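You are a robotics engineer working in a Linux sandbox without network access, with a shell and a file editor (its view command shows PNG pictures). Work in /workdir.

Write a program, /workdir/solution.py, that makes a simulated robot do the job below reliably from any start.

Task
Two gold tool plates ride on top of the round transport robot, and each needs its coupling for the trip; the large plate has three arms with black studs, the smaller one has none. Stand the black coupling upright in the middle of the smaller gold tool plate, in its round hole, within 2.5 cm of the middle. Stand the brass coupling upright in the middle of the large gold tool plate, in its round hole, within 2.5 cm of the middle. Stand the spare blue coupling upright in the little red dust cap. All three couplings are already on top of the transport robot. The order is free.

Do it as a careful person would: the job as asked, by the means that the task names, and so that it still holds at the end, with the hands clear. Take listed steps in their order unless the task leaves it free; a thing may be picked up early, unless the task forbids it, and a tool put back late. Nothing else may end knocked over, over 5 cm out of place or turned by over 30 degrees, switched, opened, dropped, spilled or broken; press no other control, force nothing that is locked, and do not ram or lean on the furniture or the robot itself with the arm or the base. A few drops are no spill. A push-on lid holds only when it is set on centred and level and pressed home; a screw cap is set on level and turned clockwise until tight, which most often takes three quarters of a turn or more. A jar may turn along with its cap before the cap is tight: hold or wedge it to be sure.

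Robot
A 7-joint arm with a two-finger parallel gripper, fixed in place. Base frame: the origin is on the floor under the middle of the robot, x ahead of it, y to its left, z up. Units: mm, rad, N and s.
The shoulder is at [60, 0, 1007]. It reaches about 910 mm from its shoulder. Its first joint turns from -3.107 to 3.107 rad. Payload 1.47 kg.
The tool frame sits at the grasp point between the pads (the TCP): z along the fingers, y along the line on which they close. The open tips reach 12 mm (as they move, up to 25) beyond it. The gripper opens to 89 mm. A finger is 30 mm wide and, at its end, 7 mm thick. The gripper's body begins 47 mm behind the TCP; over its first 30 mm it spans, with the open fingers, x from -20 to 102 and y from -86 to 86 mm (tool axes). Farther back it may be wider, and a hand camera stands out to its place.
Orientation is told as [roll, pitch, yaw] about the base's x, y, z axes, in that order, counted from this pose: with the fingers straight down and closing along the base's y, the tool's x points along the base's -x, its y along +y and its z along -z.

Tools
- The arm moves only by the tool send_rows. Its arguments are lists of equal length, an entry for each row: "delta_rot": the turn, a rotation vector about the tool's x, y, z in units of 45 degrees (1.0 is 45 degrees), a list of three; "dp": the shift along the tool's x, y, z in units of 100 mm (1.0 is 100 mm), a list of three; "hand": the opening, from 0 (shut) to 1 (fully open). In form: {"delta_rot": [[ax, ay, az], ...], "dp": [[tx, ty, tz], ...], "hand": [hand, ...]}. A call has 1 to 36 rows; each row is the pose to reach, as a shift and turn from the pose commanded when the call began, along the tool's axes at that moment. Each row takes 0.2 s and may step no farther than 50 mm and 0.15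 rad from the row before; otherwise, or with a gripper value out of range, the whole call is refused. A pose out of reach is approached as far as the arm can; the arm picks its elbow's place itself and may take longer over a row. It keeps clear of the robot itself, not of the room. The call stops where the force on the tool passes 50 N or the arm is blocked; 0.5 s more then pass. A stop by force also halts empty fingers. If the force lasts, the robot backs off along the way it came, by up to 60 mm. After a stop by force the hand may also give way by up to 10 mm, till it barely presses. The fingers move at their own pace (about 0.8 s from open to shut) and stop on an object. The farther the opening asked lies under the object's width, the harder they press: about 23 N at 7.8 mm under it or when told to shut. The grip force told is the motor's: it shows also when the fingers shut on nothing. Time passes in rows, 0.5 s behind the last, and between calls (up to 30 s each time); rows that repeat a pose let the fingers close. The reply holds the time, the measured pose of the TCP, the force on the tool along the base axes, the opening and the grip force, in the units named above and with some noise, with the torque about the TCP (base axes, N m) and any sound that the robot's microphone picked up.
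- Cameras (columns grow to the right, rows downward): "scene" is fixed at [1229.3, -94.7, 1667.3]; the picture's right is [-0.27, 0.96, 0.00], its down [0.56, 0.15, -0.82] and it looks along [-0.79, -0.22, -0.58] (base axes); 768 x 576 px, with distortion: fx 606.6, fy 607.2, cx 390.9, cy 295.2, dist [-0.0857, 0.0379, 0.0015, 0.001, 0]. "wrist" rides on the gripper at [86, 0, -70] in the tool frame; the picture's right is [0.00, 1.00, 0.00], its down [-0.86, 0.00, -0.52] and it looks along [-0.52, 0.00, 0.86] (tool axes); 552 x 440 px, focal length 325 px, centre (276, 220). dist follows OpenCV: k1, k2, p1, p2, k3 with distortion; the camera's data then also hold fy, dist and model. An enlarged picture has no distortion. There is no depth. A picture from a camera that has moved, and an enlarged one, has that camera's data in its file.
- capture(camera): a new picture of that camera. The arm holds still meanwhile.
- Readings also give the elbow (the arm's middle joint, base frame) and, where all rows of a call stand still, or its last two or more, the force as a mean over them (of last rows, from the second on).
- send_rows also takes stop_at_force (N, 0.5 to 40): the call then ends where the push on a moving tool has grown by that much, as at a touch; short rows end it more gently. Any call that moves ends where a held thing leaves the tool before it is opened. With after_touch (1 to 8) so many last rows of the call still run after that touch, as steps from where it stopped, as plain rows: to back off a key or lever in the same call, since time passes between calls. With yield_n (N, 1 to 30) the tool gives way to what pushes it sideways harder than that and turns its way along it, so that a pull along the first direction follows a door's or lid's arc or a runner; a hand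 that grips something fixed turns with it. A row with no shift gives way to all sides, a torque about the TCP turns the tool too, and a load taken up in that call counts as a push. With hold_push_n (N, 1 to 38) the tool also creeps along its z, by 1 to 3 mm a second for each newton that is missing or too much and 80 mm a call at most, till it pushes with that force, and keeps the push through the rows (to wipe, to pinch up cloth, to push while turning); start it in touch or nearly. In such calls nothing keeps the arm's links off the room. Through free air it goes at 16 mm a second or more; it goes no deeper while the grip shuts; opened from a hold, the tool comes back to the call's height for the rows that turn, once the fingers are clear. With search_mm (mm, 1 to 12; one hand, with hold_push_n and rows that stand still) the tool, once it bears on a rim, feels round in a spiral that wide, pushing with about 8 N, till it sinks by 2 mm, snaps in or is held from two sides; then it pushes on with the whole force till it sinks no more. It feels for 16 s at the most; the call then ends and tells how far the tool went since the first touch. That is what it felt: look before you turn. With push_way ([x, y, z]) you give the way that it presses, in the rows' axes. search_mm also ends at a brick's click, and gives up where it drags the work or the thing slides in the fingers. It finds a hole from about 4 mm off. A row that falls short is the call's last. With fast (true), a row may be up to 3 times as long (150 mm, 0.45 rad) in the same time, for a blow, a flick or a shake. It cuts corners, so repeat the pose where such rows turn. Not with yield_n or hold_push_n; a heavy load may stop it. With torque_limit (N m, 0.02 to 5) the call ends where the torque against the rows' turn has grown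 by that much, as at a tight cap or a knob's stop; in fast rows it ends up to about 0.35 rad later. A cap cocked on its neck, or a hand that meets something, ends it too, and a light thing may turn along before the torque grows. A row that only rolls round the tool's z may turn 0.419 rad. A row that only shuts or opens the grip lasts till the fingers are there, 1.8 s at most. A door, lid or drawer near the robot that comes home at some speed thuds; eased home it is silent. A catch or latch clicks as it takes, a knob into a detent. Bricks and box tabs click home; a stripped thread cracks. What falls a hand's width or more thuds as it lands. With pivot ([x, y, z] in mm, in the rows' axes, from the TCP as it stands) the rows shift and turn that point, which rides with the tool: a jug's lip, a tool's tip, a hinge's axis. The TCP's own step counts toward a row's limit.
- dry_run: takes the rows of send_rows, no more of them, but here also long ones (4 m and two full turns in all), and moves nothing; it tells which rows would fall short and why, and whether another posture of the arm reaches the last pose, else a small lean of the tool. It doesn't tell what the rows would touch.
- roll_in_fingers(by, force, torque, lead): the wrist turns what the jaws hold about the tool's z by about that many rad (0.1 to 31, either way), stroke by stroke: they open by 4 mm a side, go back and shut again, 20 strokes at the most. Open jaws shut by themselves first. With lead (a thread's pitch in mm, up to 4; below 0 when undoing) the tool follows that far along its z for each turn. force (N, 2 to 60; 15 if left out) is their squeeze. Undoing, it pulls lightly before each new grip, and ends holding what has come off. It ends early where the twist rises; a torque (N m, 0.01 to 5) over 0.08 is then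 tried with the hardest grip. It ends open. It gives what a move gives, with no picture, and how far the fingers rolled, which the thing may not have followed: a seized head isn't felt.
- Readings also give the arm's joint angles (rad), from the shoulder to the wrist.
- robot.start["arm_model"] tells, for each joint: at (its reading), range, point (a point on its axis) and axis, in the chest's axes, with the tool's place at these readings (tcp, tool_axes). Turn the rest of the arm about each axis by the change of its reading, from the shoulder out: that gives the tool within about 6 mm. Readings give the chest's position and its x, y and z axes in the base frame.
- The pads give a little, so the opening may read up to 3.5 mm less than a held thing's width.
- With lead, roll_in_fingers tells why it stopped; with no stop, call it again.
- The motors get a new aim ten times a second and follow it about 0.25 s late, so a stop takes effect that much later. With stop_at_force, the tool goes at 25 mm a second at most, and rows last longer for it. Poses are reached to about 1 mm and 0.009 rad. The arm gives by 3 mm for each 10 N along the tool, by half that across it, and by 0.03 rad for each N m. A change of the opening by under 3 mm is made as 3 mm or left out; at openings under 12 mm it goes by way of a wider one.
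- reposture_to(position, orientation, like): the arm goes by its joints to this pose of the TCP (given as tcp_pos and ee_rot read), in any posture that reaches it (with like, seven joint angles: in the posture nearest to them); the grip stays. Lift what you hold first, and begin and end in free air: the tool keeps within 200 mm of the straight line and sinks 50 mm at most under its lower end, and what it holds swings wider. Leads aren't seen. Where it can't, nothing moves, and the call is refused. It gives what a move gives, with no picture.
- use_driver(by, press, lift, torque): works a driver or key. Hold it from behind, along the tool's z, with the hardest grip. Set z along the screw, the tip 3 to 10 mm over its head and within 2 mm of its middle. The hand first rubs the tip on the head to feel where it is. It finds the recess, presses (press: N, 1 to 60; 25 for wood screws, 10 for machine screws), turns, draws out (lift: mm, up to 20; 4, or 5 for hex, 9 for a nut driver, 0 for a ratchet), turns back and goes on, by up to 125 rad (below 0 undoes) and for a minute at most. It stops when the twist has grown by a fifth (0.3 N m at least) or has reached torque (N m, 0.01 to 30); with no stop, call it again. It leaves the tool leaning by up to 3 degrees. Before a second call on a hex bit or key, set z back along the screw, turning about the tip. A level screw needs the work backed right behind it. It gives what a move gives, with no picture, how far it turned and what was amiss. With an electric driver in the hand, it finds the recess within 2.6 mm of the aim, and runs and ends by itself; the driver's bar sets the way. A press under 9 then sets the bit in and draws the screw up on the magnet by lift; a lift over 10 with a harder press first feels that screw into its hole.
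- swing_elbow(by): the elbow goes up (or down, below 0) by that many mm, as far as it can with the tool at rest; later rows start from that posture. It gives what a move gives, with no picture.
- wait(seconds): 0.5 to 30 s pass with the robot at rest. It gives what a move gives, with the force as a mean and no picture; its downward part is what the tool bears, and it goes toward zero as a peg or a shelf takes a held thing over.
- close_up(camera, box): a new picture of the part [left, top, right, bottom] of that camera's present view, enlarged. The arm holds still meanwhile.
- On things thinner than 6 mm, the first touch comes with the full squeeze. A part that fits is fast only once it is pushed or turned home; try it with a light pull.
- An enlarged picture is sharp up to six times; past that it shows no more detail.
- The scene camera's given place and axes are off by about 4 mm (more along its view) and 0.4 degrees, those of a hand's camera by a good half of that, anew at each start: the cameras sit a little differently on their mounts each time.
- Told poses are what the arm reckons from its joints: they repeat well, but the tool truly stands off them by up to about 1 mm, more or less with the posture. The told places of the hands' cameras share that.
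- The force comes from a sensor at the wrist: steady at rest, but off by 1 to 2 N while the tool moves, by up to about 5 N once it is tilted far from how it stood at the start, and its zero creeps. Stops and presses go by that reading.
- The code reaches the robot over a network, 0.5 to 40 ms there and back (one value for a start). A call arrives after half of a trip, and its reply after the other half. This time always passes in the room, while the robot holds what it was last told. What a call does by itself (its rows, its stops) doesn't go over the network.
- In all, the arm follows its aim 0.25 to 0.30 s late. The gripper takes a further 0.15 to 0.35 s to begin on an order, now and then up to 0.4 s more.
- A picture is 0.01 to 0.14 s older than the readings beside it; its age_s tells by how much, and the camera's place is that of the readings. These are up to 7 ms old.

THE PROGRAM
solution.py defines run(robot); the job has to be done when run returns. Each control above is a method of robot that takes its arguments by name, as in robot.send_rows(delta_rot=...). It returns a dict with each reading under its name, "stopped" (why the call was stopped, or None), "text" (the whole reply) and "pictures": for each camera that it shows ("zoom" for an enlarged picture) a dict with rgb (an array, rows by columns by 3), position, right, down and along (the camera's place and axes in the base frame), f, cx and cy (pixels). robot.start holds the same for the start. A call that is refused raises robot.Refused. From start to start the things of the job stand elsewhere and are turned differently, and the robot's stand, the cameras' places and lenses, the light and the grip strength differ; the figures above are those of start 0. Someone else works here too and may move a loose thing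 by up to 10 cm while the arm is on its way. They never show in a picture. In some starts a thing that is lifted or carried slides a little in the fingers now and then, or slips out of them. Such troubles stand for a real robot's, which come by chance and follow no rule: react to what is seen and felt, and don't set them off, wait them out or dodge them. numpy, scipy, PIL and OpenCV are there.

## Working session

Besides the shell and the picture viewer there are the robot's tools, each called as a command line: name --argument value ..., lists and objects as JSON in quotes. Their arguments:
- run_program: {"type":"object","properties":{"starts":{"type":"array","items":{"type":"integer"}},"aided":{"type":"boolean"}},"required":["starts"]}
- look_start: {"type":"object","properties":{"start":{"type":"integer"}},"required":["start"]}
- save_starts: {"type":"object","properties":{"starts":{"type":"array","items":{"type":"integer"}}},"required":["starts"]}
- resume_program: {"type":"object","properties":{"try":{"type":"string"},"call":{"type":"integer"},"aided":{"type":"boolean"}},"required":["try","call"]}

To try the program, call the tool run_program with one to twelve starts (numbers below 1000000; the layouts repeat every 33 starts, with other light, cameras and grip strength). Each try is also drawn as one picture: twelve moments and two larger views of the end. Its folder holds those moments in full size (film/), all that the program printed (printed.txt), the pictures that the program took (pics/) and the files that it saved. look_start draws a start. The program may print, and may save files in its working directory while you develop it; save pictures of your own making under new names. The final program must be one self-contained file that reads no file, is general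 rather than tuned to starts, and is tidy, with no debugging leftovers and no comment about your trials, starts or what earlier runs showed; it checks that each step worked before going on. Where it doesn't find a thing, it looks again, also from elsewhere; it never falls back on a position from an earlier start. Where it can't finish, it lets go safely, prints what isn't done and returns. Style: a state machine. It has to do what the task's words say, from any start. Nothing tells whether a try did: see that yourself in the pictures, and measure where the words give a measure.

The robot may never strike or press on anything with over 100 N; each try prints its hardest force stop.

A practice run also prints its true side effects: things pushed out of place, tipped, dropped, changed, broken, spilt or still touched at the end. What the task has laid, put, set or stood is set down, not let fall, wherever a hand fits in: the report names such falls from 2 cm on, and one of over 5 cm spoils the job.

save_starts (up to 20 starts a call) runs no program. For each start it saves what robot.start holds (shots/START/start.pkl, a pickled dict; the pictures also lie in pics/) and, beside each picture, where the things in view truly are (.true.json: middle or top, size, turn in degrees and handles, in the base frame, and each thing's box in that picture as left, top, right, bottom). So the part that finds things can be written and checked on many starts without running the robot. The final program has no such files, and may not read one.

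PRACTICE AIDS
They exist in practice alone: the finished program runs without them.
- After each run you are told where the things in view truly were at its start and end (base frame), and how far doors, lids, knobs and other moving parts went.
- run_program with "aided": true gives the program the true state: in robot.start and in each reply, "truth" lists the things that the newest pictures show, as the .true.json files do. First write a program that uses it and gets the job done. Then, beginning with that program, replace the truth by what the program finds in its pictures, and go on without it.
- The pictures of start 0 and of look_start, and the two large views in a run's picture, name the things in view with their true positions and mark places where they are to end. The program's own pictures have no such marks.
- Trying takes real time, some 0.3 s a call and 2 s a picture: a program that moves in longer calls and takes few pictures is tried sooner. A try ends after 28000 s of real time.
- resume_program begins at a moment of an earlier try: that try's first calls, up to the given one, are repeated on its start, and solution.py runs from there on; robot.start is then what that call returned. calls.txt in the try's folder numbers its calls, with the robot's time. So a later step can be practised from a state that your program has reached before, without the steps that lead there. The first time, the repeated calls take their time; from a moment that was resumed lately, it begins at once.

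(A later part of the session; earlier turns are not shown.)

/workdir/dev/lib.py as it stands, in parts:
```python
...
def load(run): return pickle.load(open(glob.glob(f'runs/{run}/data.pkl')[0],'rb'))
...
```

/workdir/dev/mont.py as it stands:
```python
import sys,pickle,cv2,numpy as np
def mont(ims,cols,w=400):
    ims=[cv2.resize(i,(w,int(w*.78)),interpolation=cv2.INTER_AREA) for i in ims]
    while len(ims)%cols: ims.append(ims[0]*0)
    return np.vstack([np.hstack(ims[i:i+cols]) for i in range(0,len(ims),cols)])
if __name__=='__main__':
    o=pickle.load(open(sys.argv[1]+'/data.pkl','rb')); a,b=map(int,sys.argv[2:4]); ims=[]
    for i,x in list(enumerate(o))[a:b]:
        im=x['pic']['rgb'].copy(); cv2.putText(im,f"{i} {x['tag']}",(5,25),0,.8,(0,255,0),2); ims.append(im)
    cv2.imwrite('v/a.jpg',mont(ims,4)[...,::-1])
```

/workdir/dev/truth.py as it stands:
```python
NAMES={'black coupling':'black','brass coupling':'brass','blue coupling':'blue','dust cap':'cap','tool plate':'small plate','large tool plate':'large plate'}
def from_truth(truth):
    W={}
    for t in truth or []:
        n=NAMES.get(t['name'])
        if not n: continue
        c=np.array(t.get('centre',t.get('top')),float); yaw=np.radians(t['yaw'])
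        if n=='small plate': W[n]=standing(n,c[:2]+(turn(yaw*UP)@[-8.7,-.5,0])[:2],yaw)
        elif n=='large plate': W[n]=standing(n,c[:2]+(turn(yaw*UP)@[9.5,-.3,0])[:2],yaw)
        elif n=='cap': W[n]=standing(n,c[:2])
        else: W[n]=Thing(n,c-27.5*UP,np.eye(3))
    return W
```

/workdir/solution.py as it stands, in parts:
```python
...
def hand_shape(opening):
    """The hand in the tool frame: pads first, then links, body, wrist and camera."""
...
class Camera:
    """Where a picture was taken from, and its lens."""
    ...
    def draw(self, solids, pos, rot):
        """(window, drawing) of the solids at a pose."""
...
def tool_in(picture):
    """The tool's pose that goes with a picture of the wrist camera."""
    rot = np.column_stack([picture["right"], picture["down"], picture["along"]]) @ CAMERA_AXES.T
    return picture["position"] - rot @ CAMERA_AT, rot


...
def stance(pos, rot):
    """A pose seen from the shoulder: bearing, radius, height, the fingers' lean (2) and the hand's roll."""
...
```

run_program --starts '[136,137,138,139,140,141,142,143,144]'

```text
start 136: the program ran to its end; ended at 147 s after 101 calls; force stops 0; side effects: none; picture: runs/026_start136/film.png
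truly, at the start (base frame, mm): black coupling middle [295.0, -574.0, 1067.0], turned -114.0 degrees; tool plate middle [466.0, -646.0, 1070.0], turned 148.0 degrees; brass coupling middle [297.0, -426.0, 1067.0], turned -67.0 degrees; large tool plate middle [145.0, -751.0, 1070.0], turned -75.0 degrees; blue coupling middle [252.0, -536.0, 1067.0], turned 124.0 degrees; dust cap top [174.0, -502.0, 1044.0], turned -152.0 degrees; dust cap middle [174.0, -502.0, 1049.0], turned -152.0 degrees
truly, at the end (base frame, mm): black coupling middle [473.0, -650.0, 1075.0], turned -123.0 degrees; tool plate middle [466.0, -646.0, 1070.0], turned 148.0 degrees; brass coupling middle [146.0, -761.0, 1075.0], turned -97.0 degrees; large tool plate middle [145.0, -751.0, 1070.0], turned -75.0 degrees; blue coupling middle [174.0, -505.0, 1073.0], turned 118.0 degrees; dust cap top [175.0, -504.0, 1044.0], turned -152.0 degrees; dust cap middle [175.0, -504.0, 1049.0], turned -152.0 degrees
truly, parts that move: transport robot stop button slides from 0 (shut) to 8 (open) mm: 0 at the start, 0 to 0 on the way, 0 at the end
All three couplings stand in their places.

start 137: the program ran to its end; ended at 146 s after 102 calls; force stops 0; side effects: none; picture: runs/026_start137/film.png
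truly, at the start (base frame, mm): black coupling middle [226.0, -554.0, 1067.0], turned 73.0 degrees; tool plate middle [545.0, -607.0, 1070.0], turned -107.0 degrees; brass coupling middle [129.0, -412.0, 1067.0], turned 45.0 degrees; large tool plate middle [279.0, -814.0, 1070.0], turned -153.0 degrees; blue coupling middle [293.0, -439.0, 1067.0], turned -91.0 degrees; dust cap top [298.0, -313.0, 1044.0], turned 45.0 degrees; dust cap middle [298.0, -313.0, 1049.0], turned 45.0 degrees
truly, at the end (base frame, mm): black coupling middle [547.0, -599.0, 1075.0], turned 105.0 degrees; tool plate middle [545.0, -607.0, 1070.0], turned -107.0 degrees; brass coupling middle [272.0, -818.0, 1075.0], turned 45.0 degrees; large tool plate middle [279.0, -814.0, 1070.0], turned -153.0 degrees; blue coupling middle [299.0, -314.0, 1073.0], turned -82.0 degrees; dust cap top [298.0, -313.0, 1044.0], turned 45.0 degrees; dust cap middle [298.0, -313.0, 1049.0], turned 45.0 degrees
truly, parts that move: transport robot stop button slides from 0 (shut) to 8 (open) mm: 0 at the start, 0 to 0 on the way, 0 at the end; transport robot power switch turns from 0 (shut) to 90 (open) degrees: 90 at the start, 90 to 90 on the way, 90 at the end
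All three couplings stand in their places.

start 138: the program ran to its end; ended at 150 s after 108 calls; force stops 0; side effects: none; picture: runs/026_start138/film.png
truly, at the start (base frame, mm): black coupling middle [239.0, -364.0, 1067.0], turned 56.0 degrees; tool plate middle [409.0, -682.0, 1070.0], turned 114.0 degrees; brass coupling middle [53.0, -510.0, 1067.0], turned -112.0 degrees; large tool plate middle [114.0, -833.0, 1070.0], turned -17.0 degrees; blue coupling middle [203.0, -494.0, 1067.0], turned 130.0 degrees; dust cap top [257.0, -608.0, 1044.0], turned -44.0 degrees
truly, at the end (base frame, mm): black coupling middle [412.0, -689.0, 1075.0], turned 42.0 degrees; tool plate middle [409.0, -682.0, 1070.0], turned 114.0 degrees; brass coupling middle [123.0, -837.0, 1075.0], turned -112.0 degrees; large tool plate middle [114.0, -833.0, 1070.0], turned -17.0 degrees; blue coupling middle [257.0, -609.0, 1073.0], turned 131.0 degrees; dust cap top [257.0, -608.0, 1044.0], turned -44.0 degrees; dust cap middle [257.0, -608.0, 1049.0], turned -44.0 degrees
truly, parts that move: transport robot stop button slides from 0 (shut) to 8 (open) mm: 0 at the start, 0 to 0 on the way, 0 at the end; transport robot power switch turns from 0 (shut) to 90 (open) degrees: 90 at the start, 90 to 90 on the way, 90 at the end
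All three couplings stand in their places.

start 139: the program ran to its end; ended at 147 s after 101 calls; force stops 0; side effects: none; picture: runs/026_start139/film.png
truly, at the start (base frame, mm): black coupling middle [127.0, -614.0, 1067.0], turned -43.0 degrees; tool plate middle [347.0, -655.0, 1070.0], turned 22.0 degrees; brass coupling middle [159.0, -653.0, 1067.0], turned -168.0 degrees; large tool plate middle [42.0, -806.0, 1070.0], turned 25.0 degrees; blue coupling middle [72.0, -557.0, 1067.0], turned 17.0 degrees; dust cap top [246.0, -426.0, 1044.0], turned -21.0 degrees; dust cap middle [246.0, -426.0, 1049.0], turned -21.0 degrees
truly, at the end (base frame, mm): black coupling middle [340.0, -658.0, 1075.0], turned -41.0 degrees; tool plate middle [347.0, -655.0, 1070.0], turned 22.0 degrees; brass coupling middle [50.0, -802.0, 1075.0], turned -157.0 degrees; large tool plate middle [42.0, -806.0, 1070.0], turned 25.0 degrees; blue coupling middle [247.0, -427.0, 1073.0], turned 39.0 degrees; dust cap top [247.0, -426.0, 1044.0], turned -21.0 degrees; dust cap middle [247.0, -426.0, 1049.0], turned -21.0 degrees
truly, parts that move: transport robot power switch turns from 0 (shut) to 90 (open) degrees: 90 at the start, 90 to 90 on the way, 90 at the end; load booking button slides from 0 (shut) to 4 (open) mm: -0 at the start, -0 to -0 on the way, -0 at the end; transport robot stop button slides from 0 (shut) to 8 (open) mm: 0 at the start, 0 to 0 on the way, 0 at the end
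All three couplings stand in their places.

start 140: the program ran to its end; ended at 150 s after 103 calls; force stops 0; side effects: none; picture: runs/026_start140/film.png
truly, at the start (base frame, mm): black coupling middle [566.0, -189.0, 1067.0], turned 82.0 degrees; tool plate middle [766.0, -131.0, 1070.0], turned -10.0 degrees; brass coupling middle [414.0, -50.0, 1067.0], turned -10.0 degrees; large tool plate middle [775.0, -385.0, 1070.0], turned 162.0 degrees; blue coupling middle [498.0, -147.0, 1067.0], turned -148.0 degrees; dust cap top [586.0, -113.0, 1044.0], turned -161.0 degrees; dust cap middle [586.0, -113.0, 1049.0], turned -161.0 degrees
truly, at the end (base frame, mm): black coupling middle [758.0, -130.0, 1075.0], turned 82.0 degrees; tool plate middle [766.0, -131.0, 1070.0], turned -10.0 degrees; brass coupling middle [766.0, -382.0, 1075.0], turned 15.0 degrees; large tool plate middle [775.0, -385.0, 1070.0], turned 162.0 degrees; blue coupling middle [586.0, -114.0, 1073.0], turned -142.0 degrees; dust cap top [586.0, -113.0, 1044.0], turned -161.0 degrees; dust cap middle [586.0, -113.0, 1049.0], turned -161.0 degrees
truly, parts that move: transport robot stop button slides from 0 (shut) to 8 (open) mm: 0 at the start, 0 to 0 on the way, 0 at the end
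All three couplings stand in their places.

start 141: the program ran to its end; ended at 157 s after 109 calls; force stops 0; side effects: none; picture: runs/026_start141/film.png
truly, at the start (base frame, mm): black coupling middle [625.0, 48.0, 1067.0], turned 160.0 degrees; tool plate middle [770.0, 285.0, 1070.0], turned -42.0 degrees; brass coupling middle [531.0, 107.0, 1067.0], turned -65.0 degrees; large tool plate middle [697.0, -98.0, 1070.0], turned 59.0 degrees; blue coupling middle [421.0, 161.0, 1067.0], turned 112.0 degrees; dust cap top [412.0, 90.0, 1044.0], turned 154.0 degrees; dust cap middle [412.0, 90.0, 1049.0], turned 154.0 degrees
truly, at the end (base frame, mm): black coupling middle [763.0, 290.0, 1075.0], turned -177.0 degrees; tool plate middle [770.0, 285.0, 1070.0], turned -42.0 degrees; brass coupling middle [702.0, -91.0, 1075.0], turned -95.0 degrees; large tool plate middle [697.0, -98.0, 1070.0], turned 59.0 degrees; blue coupling middle [413.0, 90.0, 1073.0], turned 104.0 degrees; dust cap top [412.0, 90.0, 1044.0], turned 155.0 degrees; dust cap middle [412.0, 90.0, 1049.0], turned 155.0 degrees
truly, parts that move: transport robot stop button slides from 0 (shut) to 8 (open) mm: 0 at the start, 0 to 0 on the way, 0 at the end
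All three couplings stand in their places.

start 142: the program ran to its end; ended at 273 s after 170 calls; force stops 0; side effects: none; picture: runs/026_start142/film.png
truly, at the start (base frame, mm): black coupling middle [537.0, -162.0, 1067.0], turned -108.0 degrees; tool plate middle [773.0, -47.0, 1070.0], turned -92.0 degrees; brass coupling middle [542.0, -240.0, 1067.0], turned -49.0 degrees; large tool plate middle [726.0, -475.0, 1070.0], turned 52.0 degrees; blue coupling middle [432.0, -300.0, 1067.0], turned 73.0 degrees; dust cap top [466.0, -224.0, 1044.0], turned -102.0 degrees; dust cap middle [466.0, -224.0, 1049.0], turned -102.0 degrees
truly, at the end (base frame, mm): black coupling middle [773.0, -39.0, 1075.0], turned -93.0 degrees; tool plate middle [773.0, -47.0, 1070.0], turned -92.0 degrees; brass coupling middle [732.0, -469.0, 1075.0], turned -33.0 degrees; large tool plate middle [726.0, -475.0, 1070.0], turned 52.0 degrees; blue coupling middle [467.0, -224.0, 1073.0], turned 77.0 degrees; dust cap top [467.0, -224.0, 1044.0], turned -101.0 degrees; dust cap middle [467.0, -224.0, 1049.0], turned -101.0 degrees
truly, parts that move: transport robot power switch turns from 0 (shut) to 90 (open) degrees: 90 at the start, 90 to 90 on the way, 90 at the end; load booking button slides from 0 (shut) to 4 (open) mm: -0 at the start, -0 to -0 on the way, -0 at the end; transport robot stop button slides from 0 (shut) to 8 (open) mm: 0 at the start, 0 to 0 on the way, 0 at the end
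All three couplings stand in their places.

start 143: the program ran to its end; ended at 154 s after 102 calls; force stops 0; side effects: none; picture: runs/026_start143/film.png
truly, at the start (base frame, mm): black coupling middle [429.0, -318.0, 1067.0], turned 148.0 degrees; tool plate middle [790.0, -96.0, 1070.0], turned 27.0 degrees; brass coupling middle [417.0, -428.0, 1067.0], turned 35.0 degrees; large tool plate middle [680.0, -491.0, 1070.0], turned 171.0 degrees; blue coupling middle [539.0, -342.0, 1067.0], turned 6.0 degrees; dust cap top [440.0, -50.0, 1044.0], turned -78.0 degrees; dust cap middle [440.0, -50.0, 1049.0], turned -78.0 degrees; transport robot stop button middle [701.0, 104.0, 975.0], slid to 0.0 (shut 0.0, open 8.0)
truly, at the end (base frame, mm): black coupling middle [784.0, -100.0, 1075.0], turned 161.0 degrees; tool plate middle [790.0, -96.0, 1070.0], turned 27.0 degrees; brass coupling middle [670.0, -490.0, 1075.0], turned 36.0 degrees; large tool plate middle [680.0, -491.0, 1070.0], turned 171.0 degrees; blue coupling middle [442.0, -51.0, 1073.0], turned 35.0 degrees; dust cap top [441.0, -50.0, 1044.0], turned -78.0 degrees; dust cap middle [441.0, -50.0, 1049.0], turned -78.0 degrees
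truly, parts that move: transport robot stop button slides from 0 (shut) to 8 (open) mm: 0 at the start, 0 to 0 on the way, 0 at the end; transport robot power switch turns from 0 (shut) to 90 (open) degrees: 90 at the start, 90 to 90 on the way, 90 at the end; load booking button slides from 0 (shut) to 4 (open) mm: -0 at the start, -0 to -0 on the way, -0 at the end
All three couplings stand in their places.

start 144: the program ran to its end; ended at 251 s after 155 calls; force stops 0; side effects: none; picture: runs/026_start144/film.png
truly, at the start (base frame, mm): black coupling middle [537.0, -247.0, 1067.0], turned -15.0 degrees; tool plate middle [683.0, -234.0, 1070.0], turned -175.0 degrees; brass coupling middle [390.0, -191.0, 1067.0], turned -115.0 degrees; large tool plate middle [567.0, -494.0, 1070.0], turned 16.0 degrees; blue coupling middle [630.0, -115.0, 1067.0], turned -96.0 degrees; dust cap top [389.0, -395.0, 1044.0], turned 6.0 degrees; dust cap middle [389.0, -395.0, 1049.0], turned 6.0 degrees
truly, at the end (base frame, mm): black coupling middle [691.0, -234.0, 1075.0], turned -39.0 degrees; tool plate middle [683.0, -234.0, 1070.0], turned -175.0 degrees; brass coupling middle [574.0, -494.0, 1075.0], turned 61.0 degrees; large tool plate middle [567.0, -494.0, 1070.0], turned 16.0 degrees; blue coupling middle [389.0, -396.0, 1073.0], turned -135.0 degrees; dust cap top [389.0, -395.0, 1044.0], turned 6.0 degrees; dust cap middle [389.0, -395.0, 1049.0], turned 6.0 degrees
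truly, parts that move: transport robot stop button slides from 0 (shut) to 8 (open) mm: 0 at the start, 0 to 0 on the way, 0 at the end; transport robot power switch turns from 0 (shut) to 90 (open) degrees: 90 at the start, 90 to 90 on the way, 90 at the end; load booking button slides from 0 (shut) to 4 (open) mm: -0 at the start, -0 to -0 on the way, -0 at the end
All three couplings stand in their places.
```

```bash
cd /workdir && ls runs/024_start122; cut -d' ' -f4- runs/024_start122/calls.txt | sort | uniq -c; cat runs/024_start122/pics/000_wrist.json | head -c 600; cmp solution.py runs/024_start122/solution.py && echo same
```

```text
calls.txt
film
film.png
pics
printed.txt
solution.py
     89 capture
    165 send_rows
      7 swing_elbow
{"position": [219.0, 247.5, 1321.4], "right": [0.0017, 1.0, 0.0011], "down": [0.8559, -0.0021, 0.5171], "along": [0.5171, 0.0, -0.8559], "f": 324.7, "cx": 276.0, "cy": 220.0, "age_s": 0.026}same
```

```bash
cd /workdir && cat > /tmp/a.py <<'E'
exec(open('dev/lib.py').read())
def pic(f):
    j=json.load(open(f[:-4]+'.json')); p={k:np.array(v) if isinstance(v,list) else v for k,v in j.items()}; p['rgb']=cv2.imread(f)[...,::-1].copy(); return p
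def slips(run):
    prev=89; n=0
    for f in sorted(glob.glob(f'{run}/pics/*_wrist.png'))[2:]:
        p=pic(f); pos,rot=tool_in(p); c=Camera(p); sc={}
        for o in (30,46,71,89):
            w,d=c.draw(hand_shape(o)[:2],pos,rot); sc[o]=c.light[w][d>0].mean()
        o=min(sc,key=sc.get); s=stance(pos,rot)
        look=abs(pos[2]-1150)<3.5 and abs(s[3])<.02 and abs(s[5])<.02
        if o==89 and prev!=89 and not look: n+=1
        prev=o
    return n
print('check',[(slips(r),open(r+'/log.txt').read().count('SLIP')) for r in sorted(glob.glob('runs/02[01]_*'))])
R={r[-3:]:slips(r) for r in sorted(glob.glob('runs/02[456]_*'))}; print({k:v for k,v in R.items() if v},sum(R.values()),sum(v>0 for v in R.values()),len(R))
E
python /tmp/a.py; python dev/lint.py; grep -n "#" solution.py | cut -c1-140
```

```text
check [(0, 0), (3, 3), (0, 0), (0, 0), (1, 1), (0, 0), (0, 0), (5, 6), (0, 0), (3, 3), (1, 1), (0, 0), (0, 0), (0, 0), (3, 3), (0, 0), (0, 0), (2, 2), (0, 0), (0, 0), (0, 0), (0, 0), (0, 0), (2, 2)]
{'113': 1, '114': 1, '118': 2, '119': 1, '122': 7, '123': 1, '127': 2, '128': 2, '132': 3, '133': 2, '135': 2, '142': 4, '144': 1} 29 13 33
unused ['run']
undefined []
1485 lines
12:# Lengths are in mm and angles in rad.
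14:DECK = 1040.0                    # height of the transport robot's top
17:SEAT = {"small plate": 7.5, "large plate": 7.5, "cap": 5.5}        # floor over the deck
19:CAP_PLAY = 4.0                   # between a coupling's foot and the cap's wall
20:HALF_LENGTH = 27.5               # of a coupling
21:LYING, LYING_HEIGHT = 1.52, 14.5                                   # its lean and middle on its side
22:TOPPLED = ((0.75, 10, 35), (1.05, 4, 31), (1.88, 4, 31))           # lean, middle aside and up, in a plate's hole
23:GREY, GOLD, BRASS, DARK, BLUE, RED, STEEL, HOLE, ROOM = range(9)   # paints
38:# ---------------------------------------------------------------- shapes
207:# ---------------------------------------------------------------- vision
209:CAMERA_AT = np.array([86.0, 0.0, -70.0])                 # the wrist camera in the tool frame
213:SURE_MATCH = {"black": 0.32, "brass": 0.2, "blue": 0.25}   # studs and shadows resemble the black one
216:HIDDEN = 0xFFF0                  # drawings hold 16 * height + paint, so the highest surface shows
218:# Brightness, red over green and green over blue, as logs relative to the deck: mean and spread.
225:# How well a pixel of each colour (columns) passes for each paint (rows).
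235:# How much each paint (columns) stands out against each other one (rows).
237:PROMISE[ROOM] = 1                # the room has all colours, so a match in front of it proves little
587:        self.last_place = {}     # of the things that have gone missing
588:        self.refuted = []        # poses at which a nearer look found nothing
655:# ---------------------------------------------------------------- arm
659:UPPER_ARM, FOREARM = (297.7, 0.177), (351.2, -0.222)     # length, forward lean at zero
660:WRIST_BACK, WRIST_SIDE = 247.0, 76.0                     # sixth joint from the TCP
662:TRAVEL_HEIGHT = DECK + 75.0      # of the lowest part that moves: over pins, blocks and seated couplings
736:        self.load = None         # the held coupling in the tool frame
844:# ---------------------------------------------------------------- planning
846:HOVER = 80.0                     # height over a grasp from which the hand comes down on it
847:POISED = 28.0                    # height over a place at which the hand takes its last aim
850:LEAST_WRIST_OUT = 130.0          # nearer to the shoulder the elbow swings low
851:HANDY_AZIMUTH = 2.45             # of a lying coupling's top, from outward, for a grasp that can stand it up
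862:    opening: int = 0             # of the fingers as they come down for a pick
1106:# ---------------------------------------------------------------- the job
1109:MOST_LOOKS, MOST_SEARCHES, MOST_MISSES = 40, 30, 9       # per thing, before it is given up
1110:TOUCH = 4.0                      # N at which a move among the things stops
1111:BOUNCE = 250.0                   # how far away a falling coupling may strike something
1122:        self.queue = list(JOBS)          # couplings still to deal with; the first is in work
1123:        self.set_down = set()            # couplings that the hand has let go of in their seats
1124:        self.done = set()                # of these, the ones seen standing there
1125:        self.unchecked = set()           # done before the hand last handled another one
1126:        self.parked = set()              # stood on a free spot for a new grasp
1127:        self.failed = []                 # picks that came to nothing
1128:        self.cap_home = None             # where the cap stood before a coupling fell near it
1144:    # ---- finding things
1251:    # ---- moving a coupling
1408:    # ---- ending
1432:    # ---- helpers of the states
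```

View /workdir/runs/026_start144/film.png

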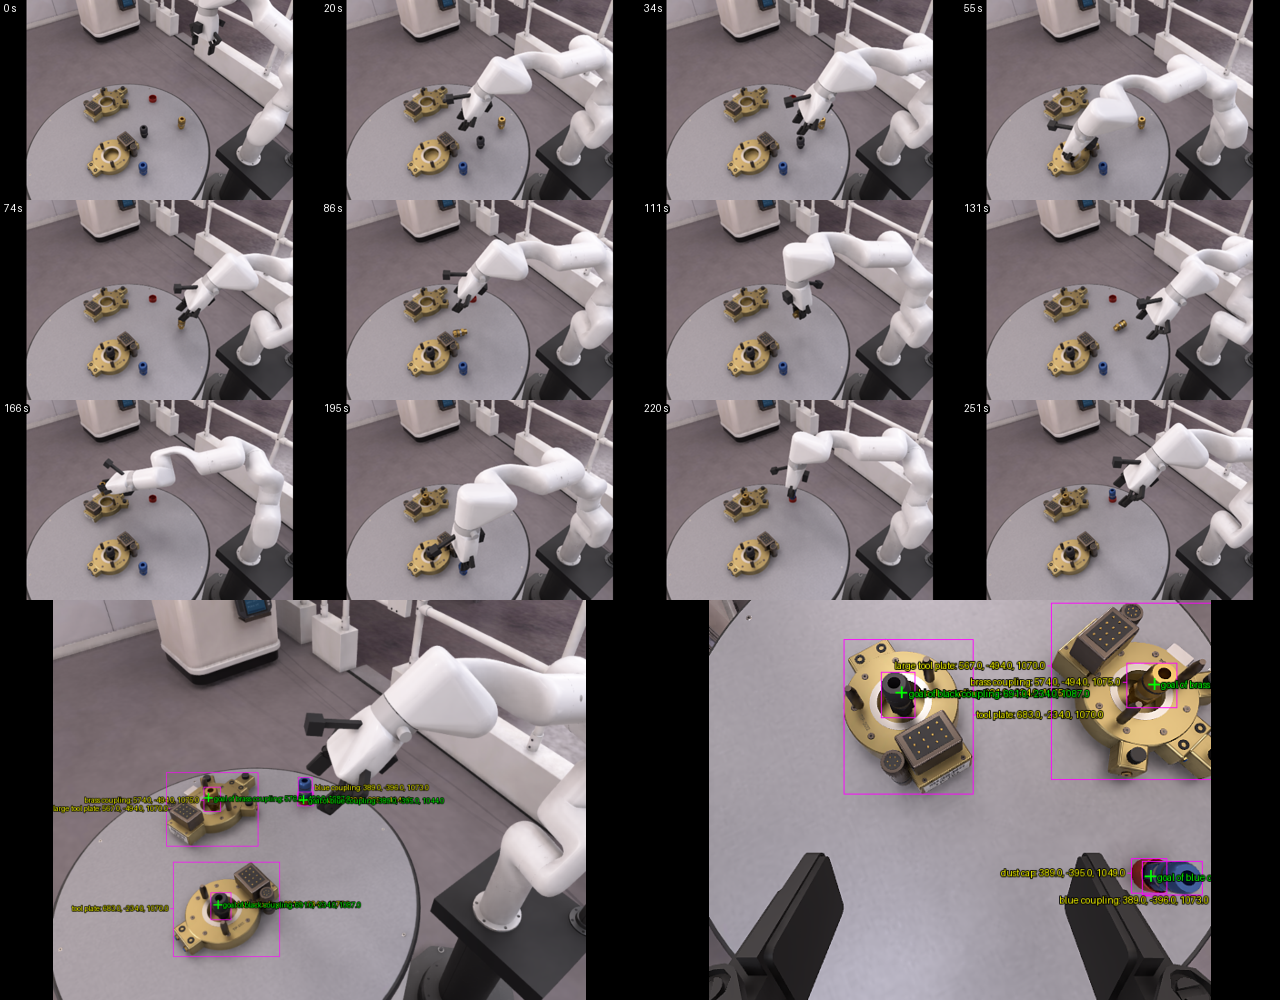

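```bash
cd /workdir && wc -l solution.py && python3 -m py_compile solution.py && echo compiled && grep -nE "truth|open\(|pickle|imread|imwrite|np\.load" solution.py; ls -l --time-style=full-iso solution.py; ls -ld --time-style=full-iso runs/02[4-6]_* | head -3; ls runs | tail -3
```

```text
1484 solution.py
compiled
-rw-r--r-- 1 agent agent 69445 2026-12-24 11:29:19.320167302 +0000 solution.py
drwxr-xr-x 4 agent agent 4096 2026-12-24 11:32:30.653464525 +0000 runs/024_start112
drwxr-xr-x 4 agent agent 4096 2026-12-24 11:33:35.905461594 +0000 runs/024_start113
drwxr-xr-x 4 agent agent 4096 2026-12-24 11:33:38.861461462 +0000 runs/024_start114
026_start142
026_start143
026_start144
```

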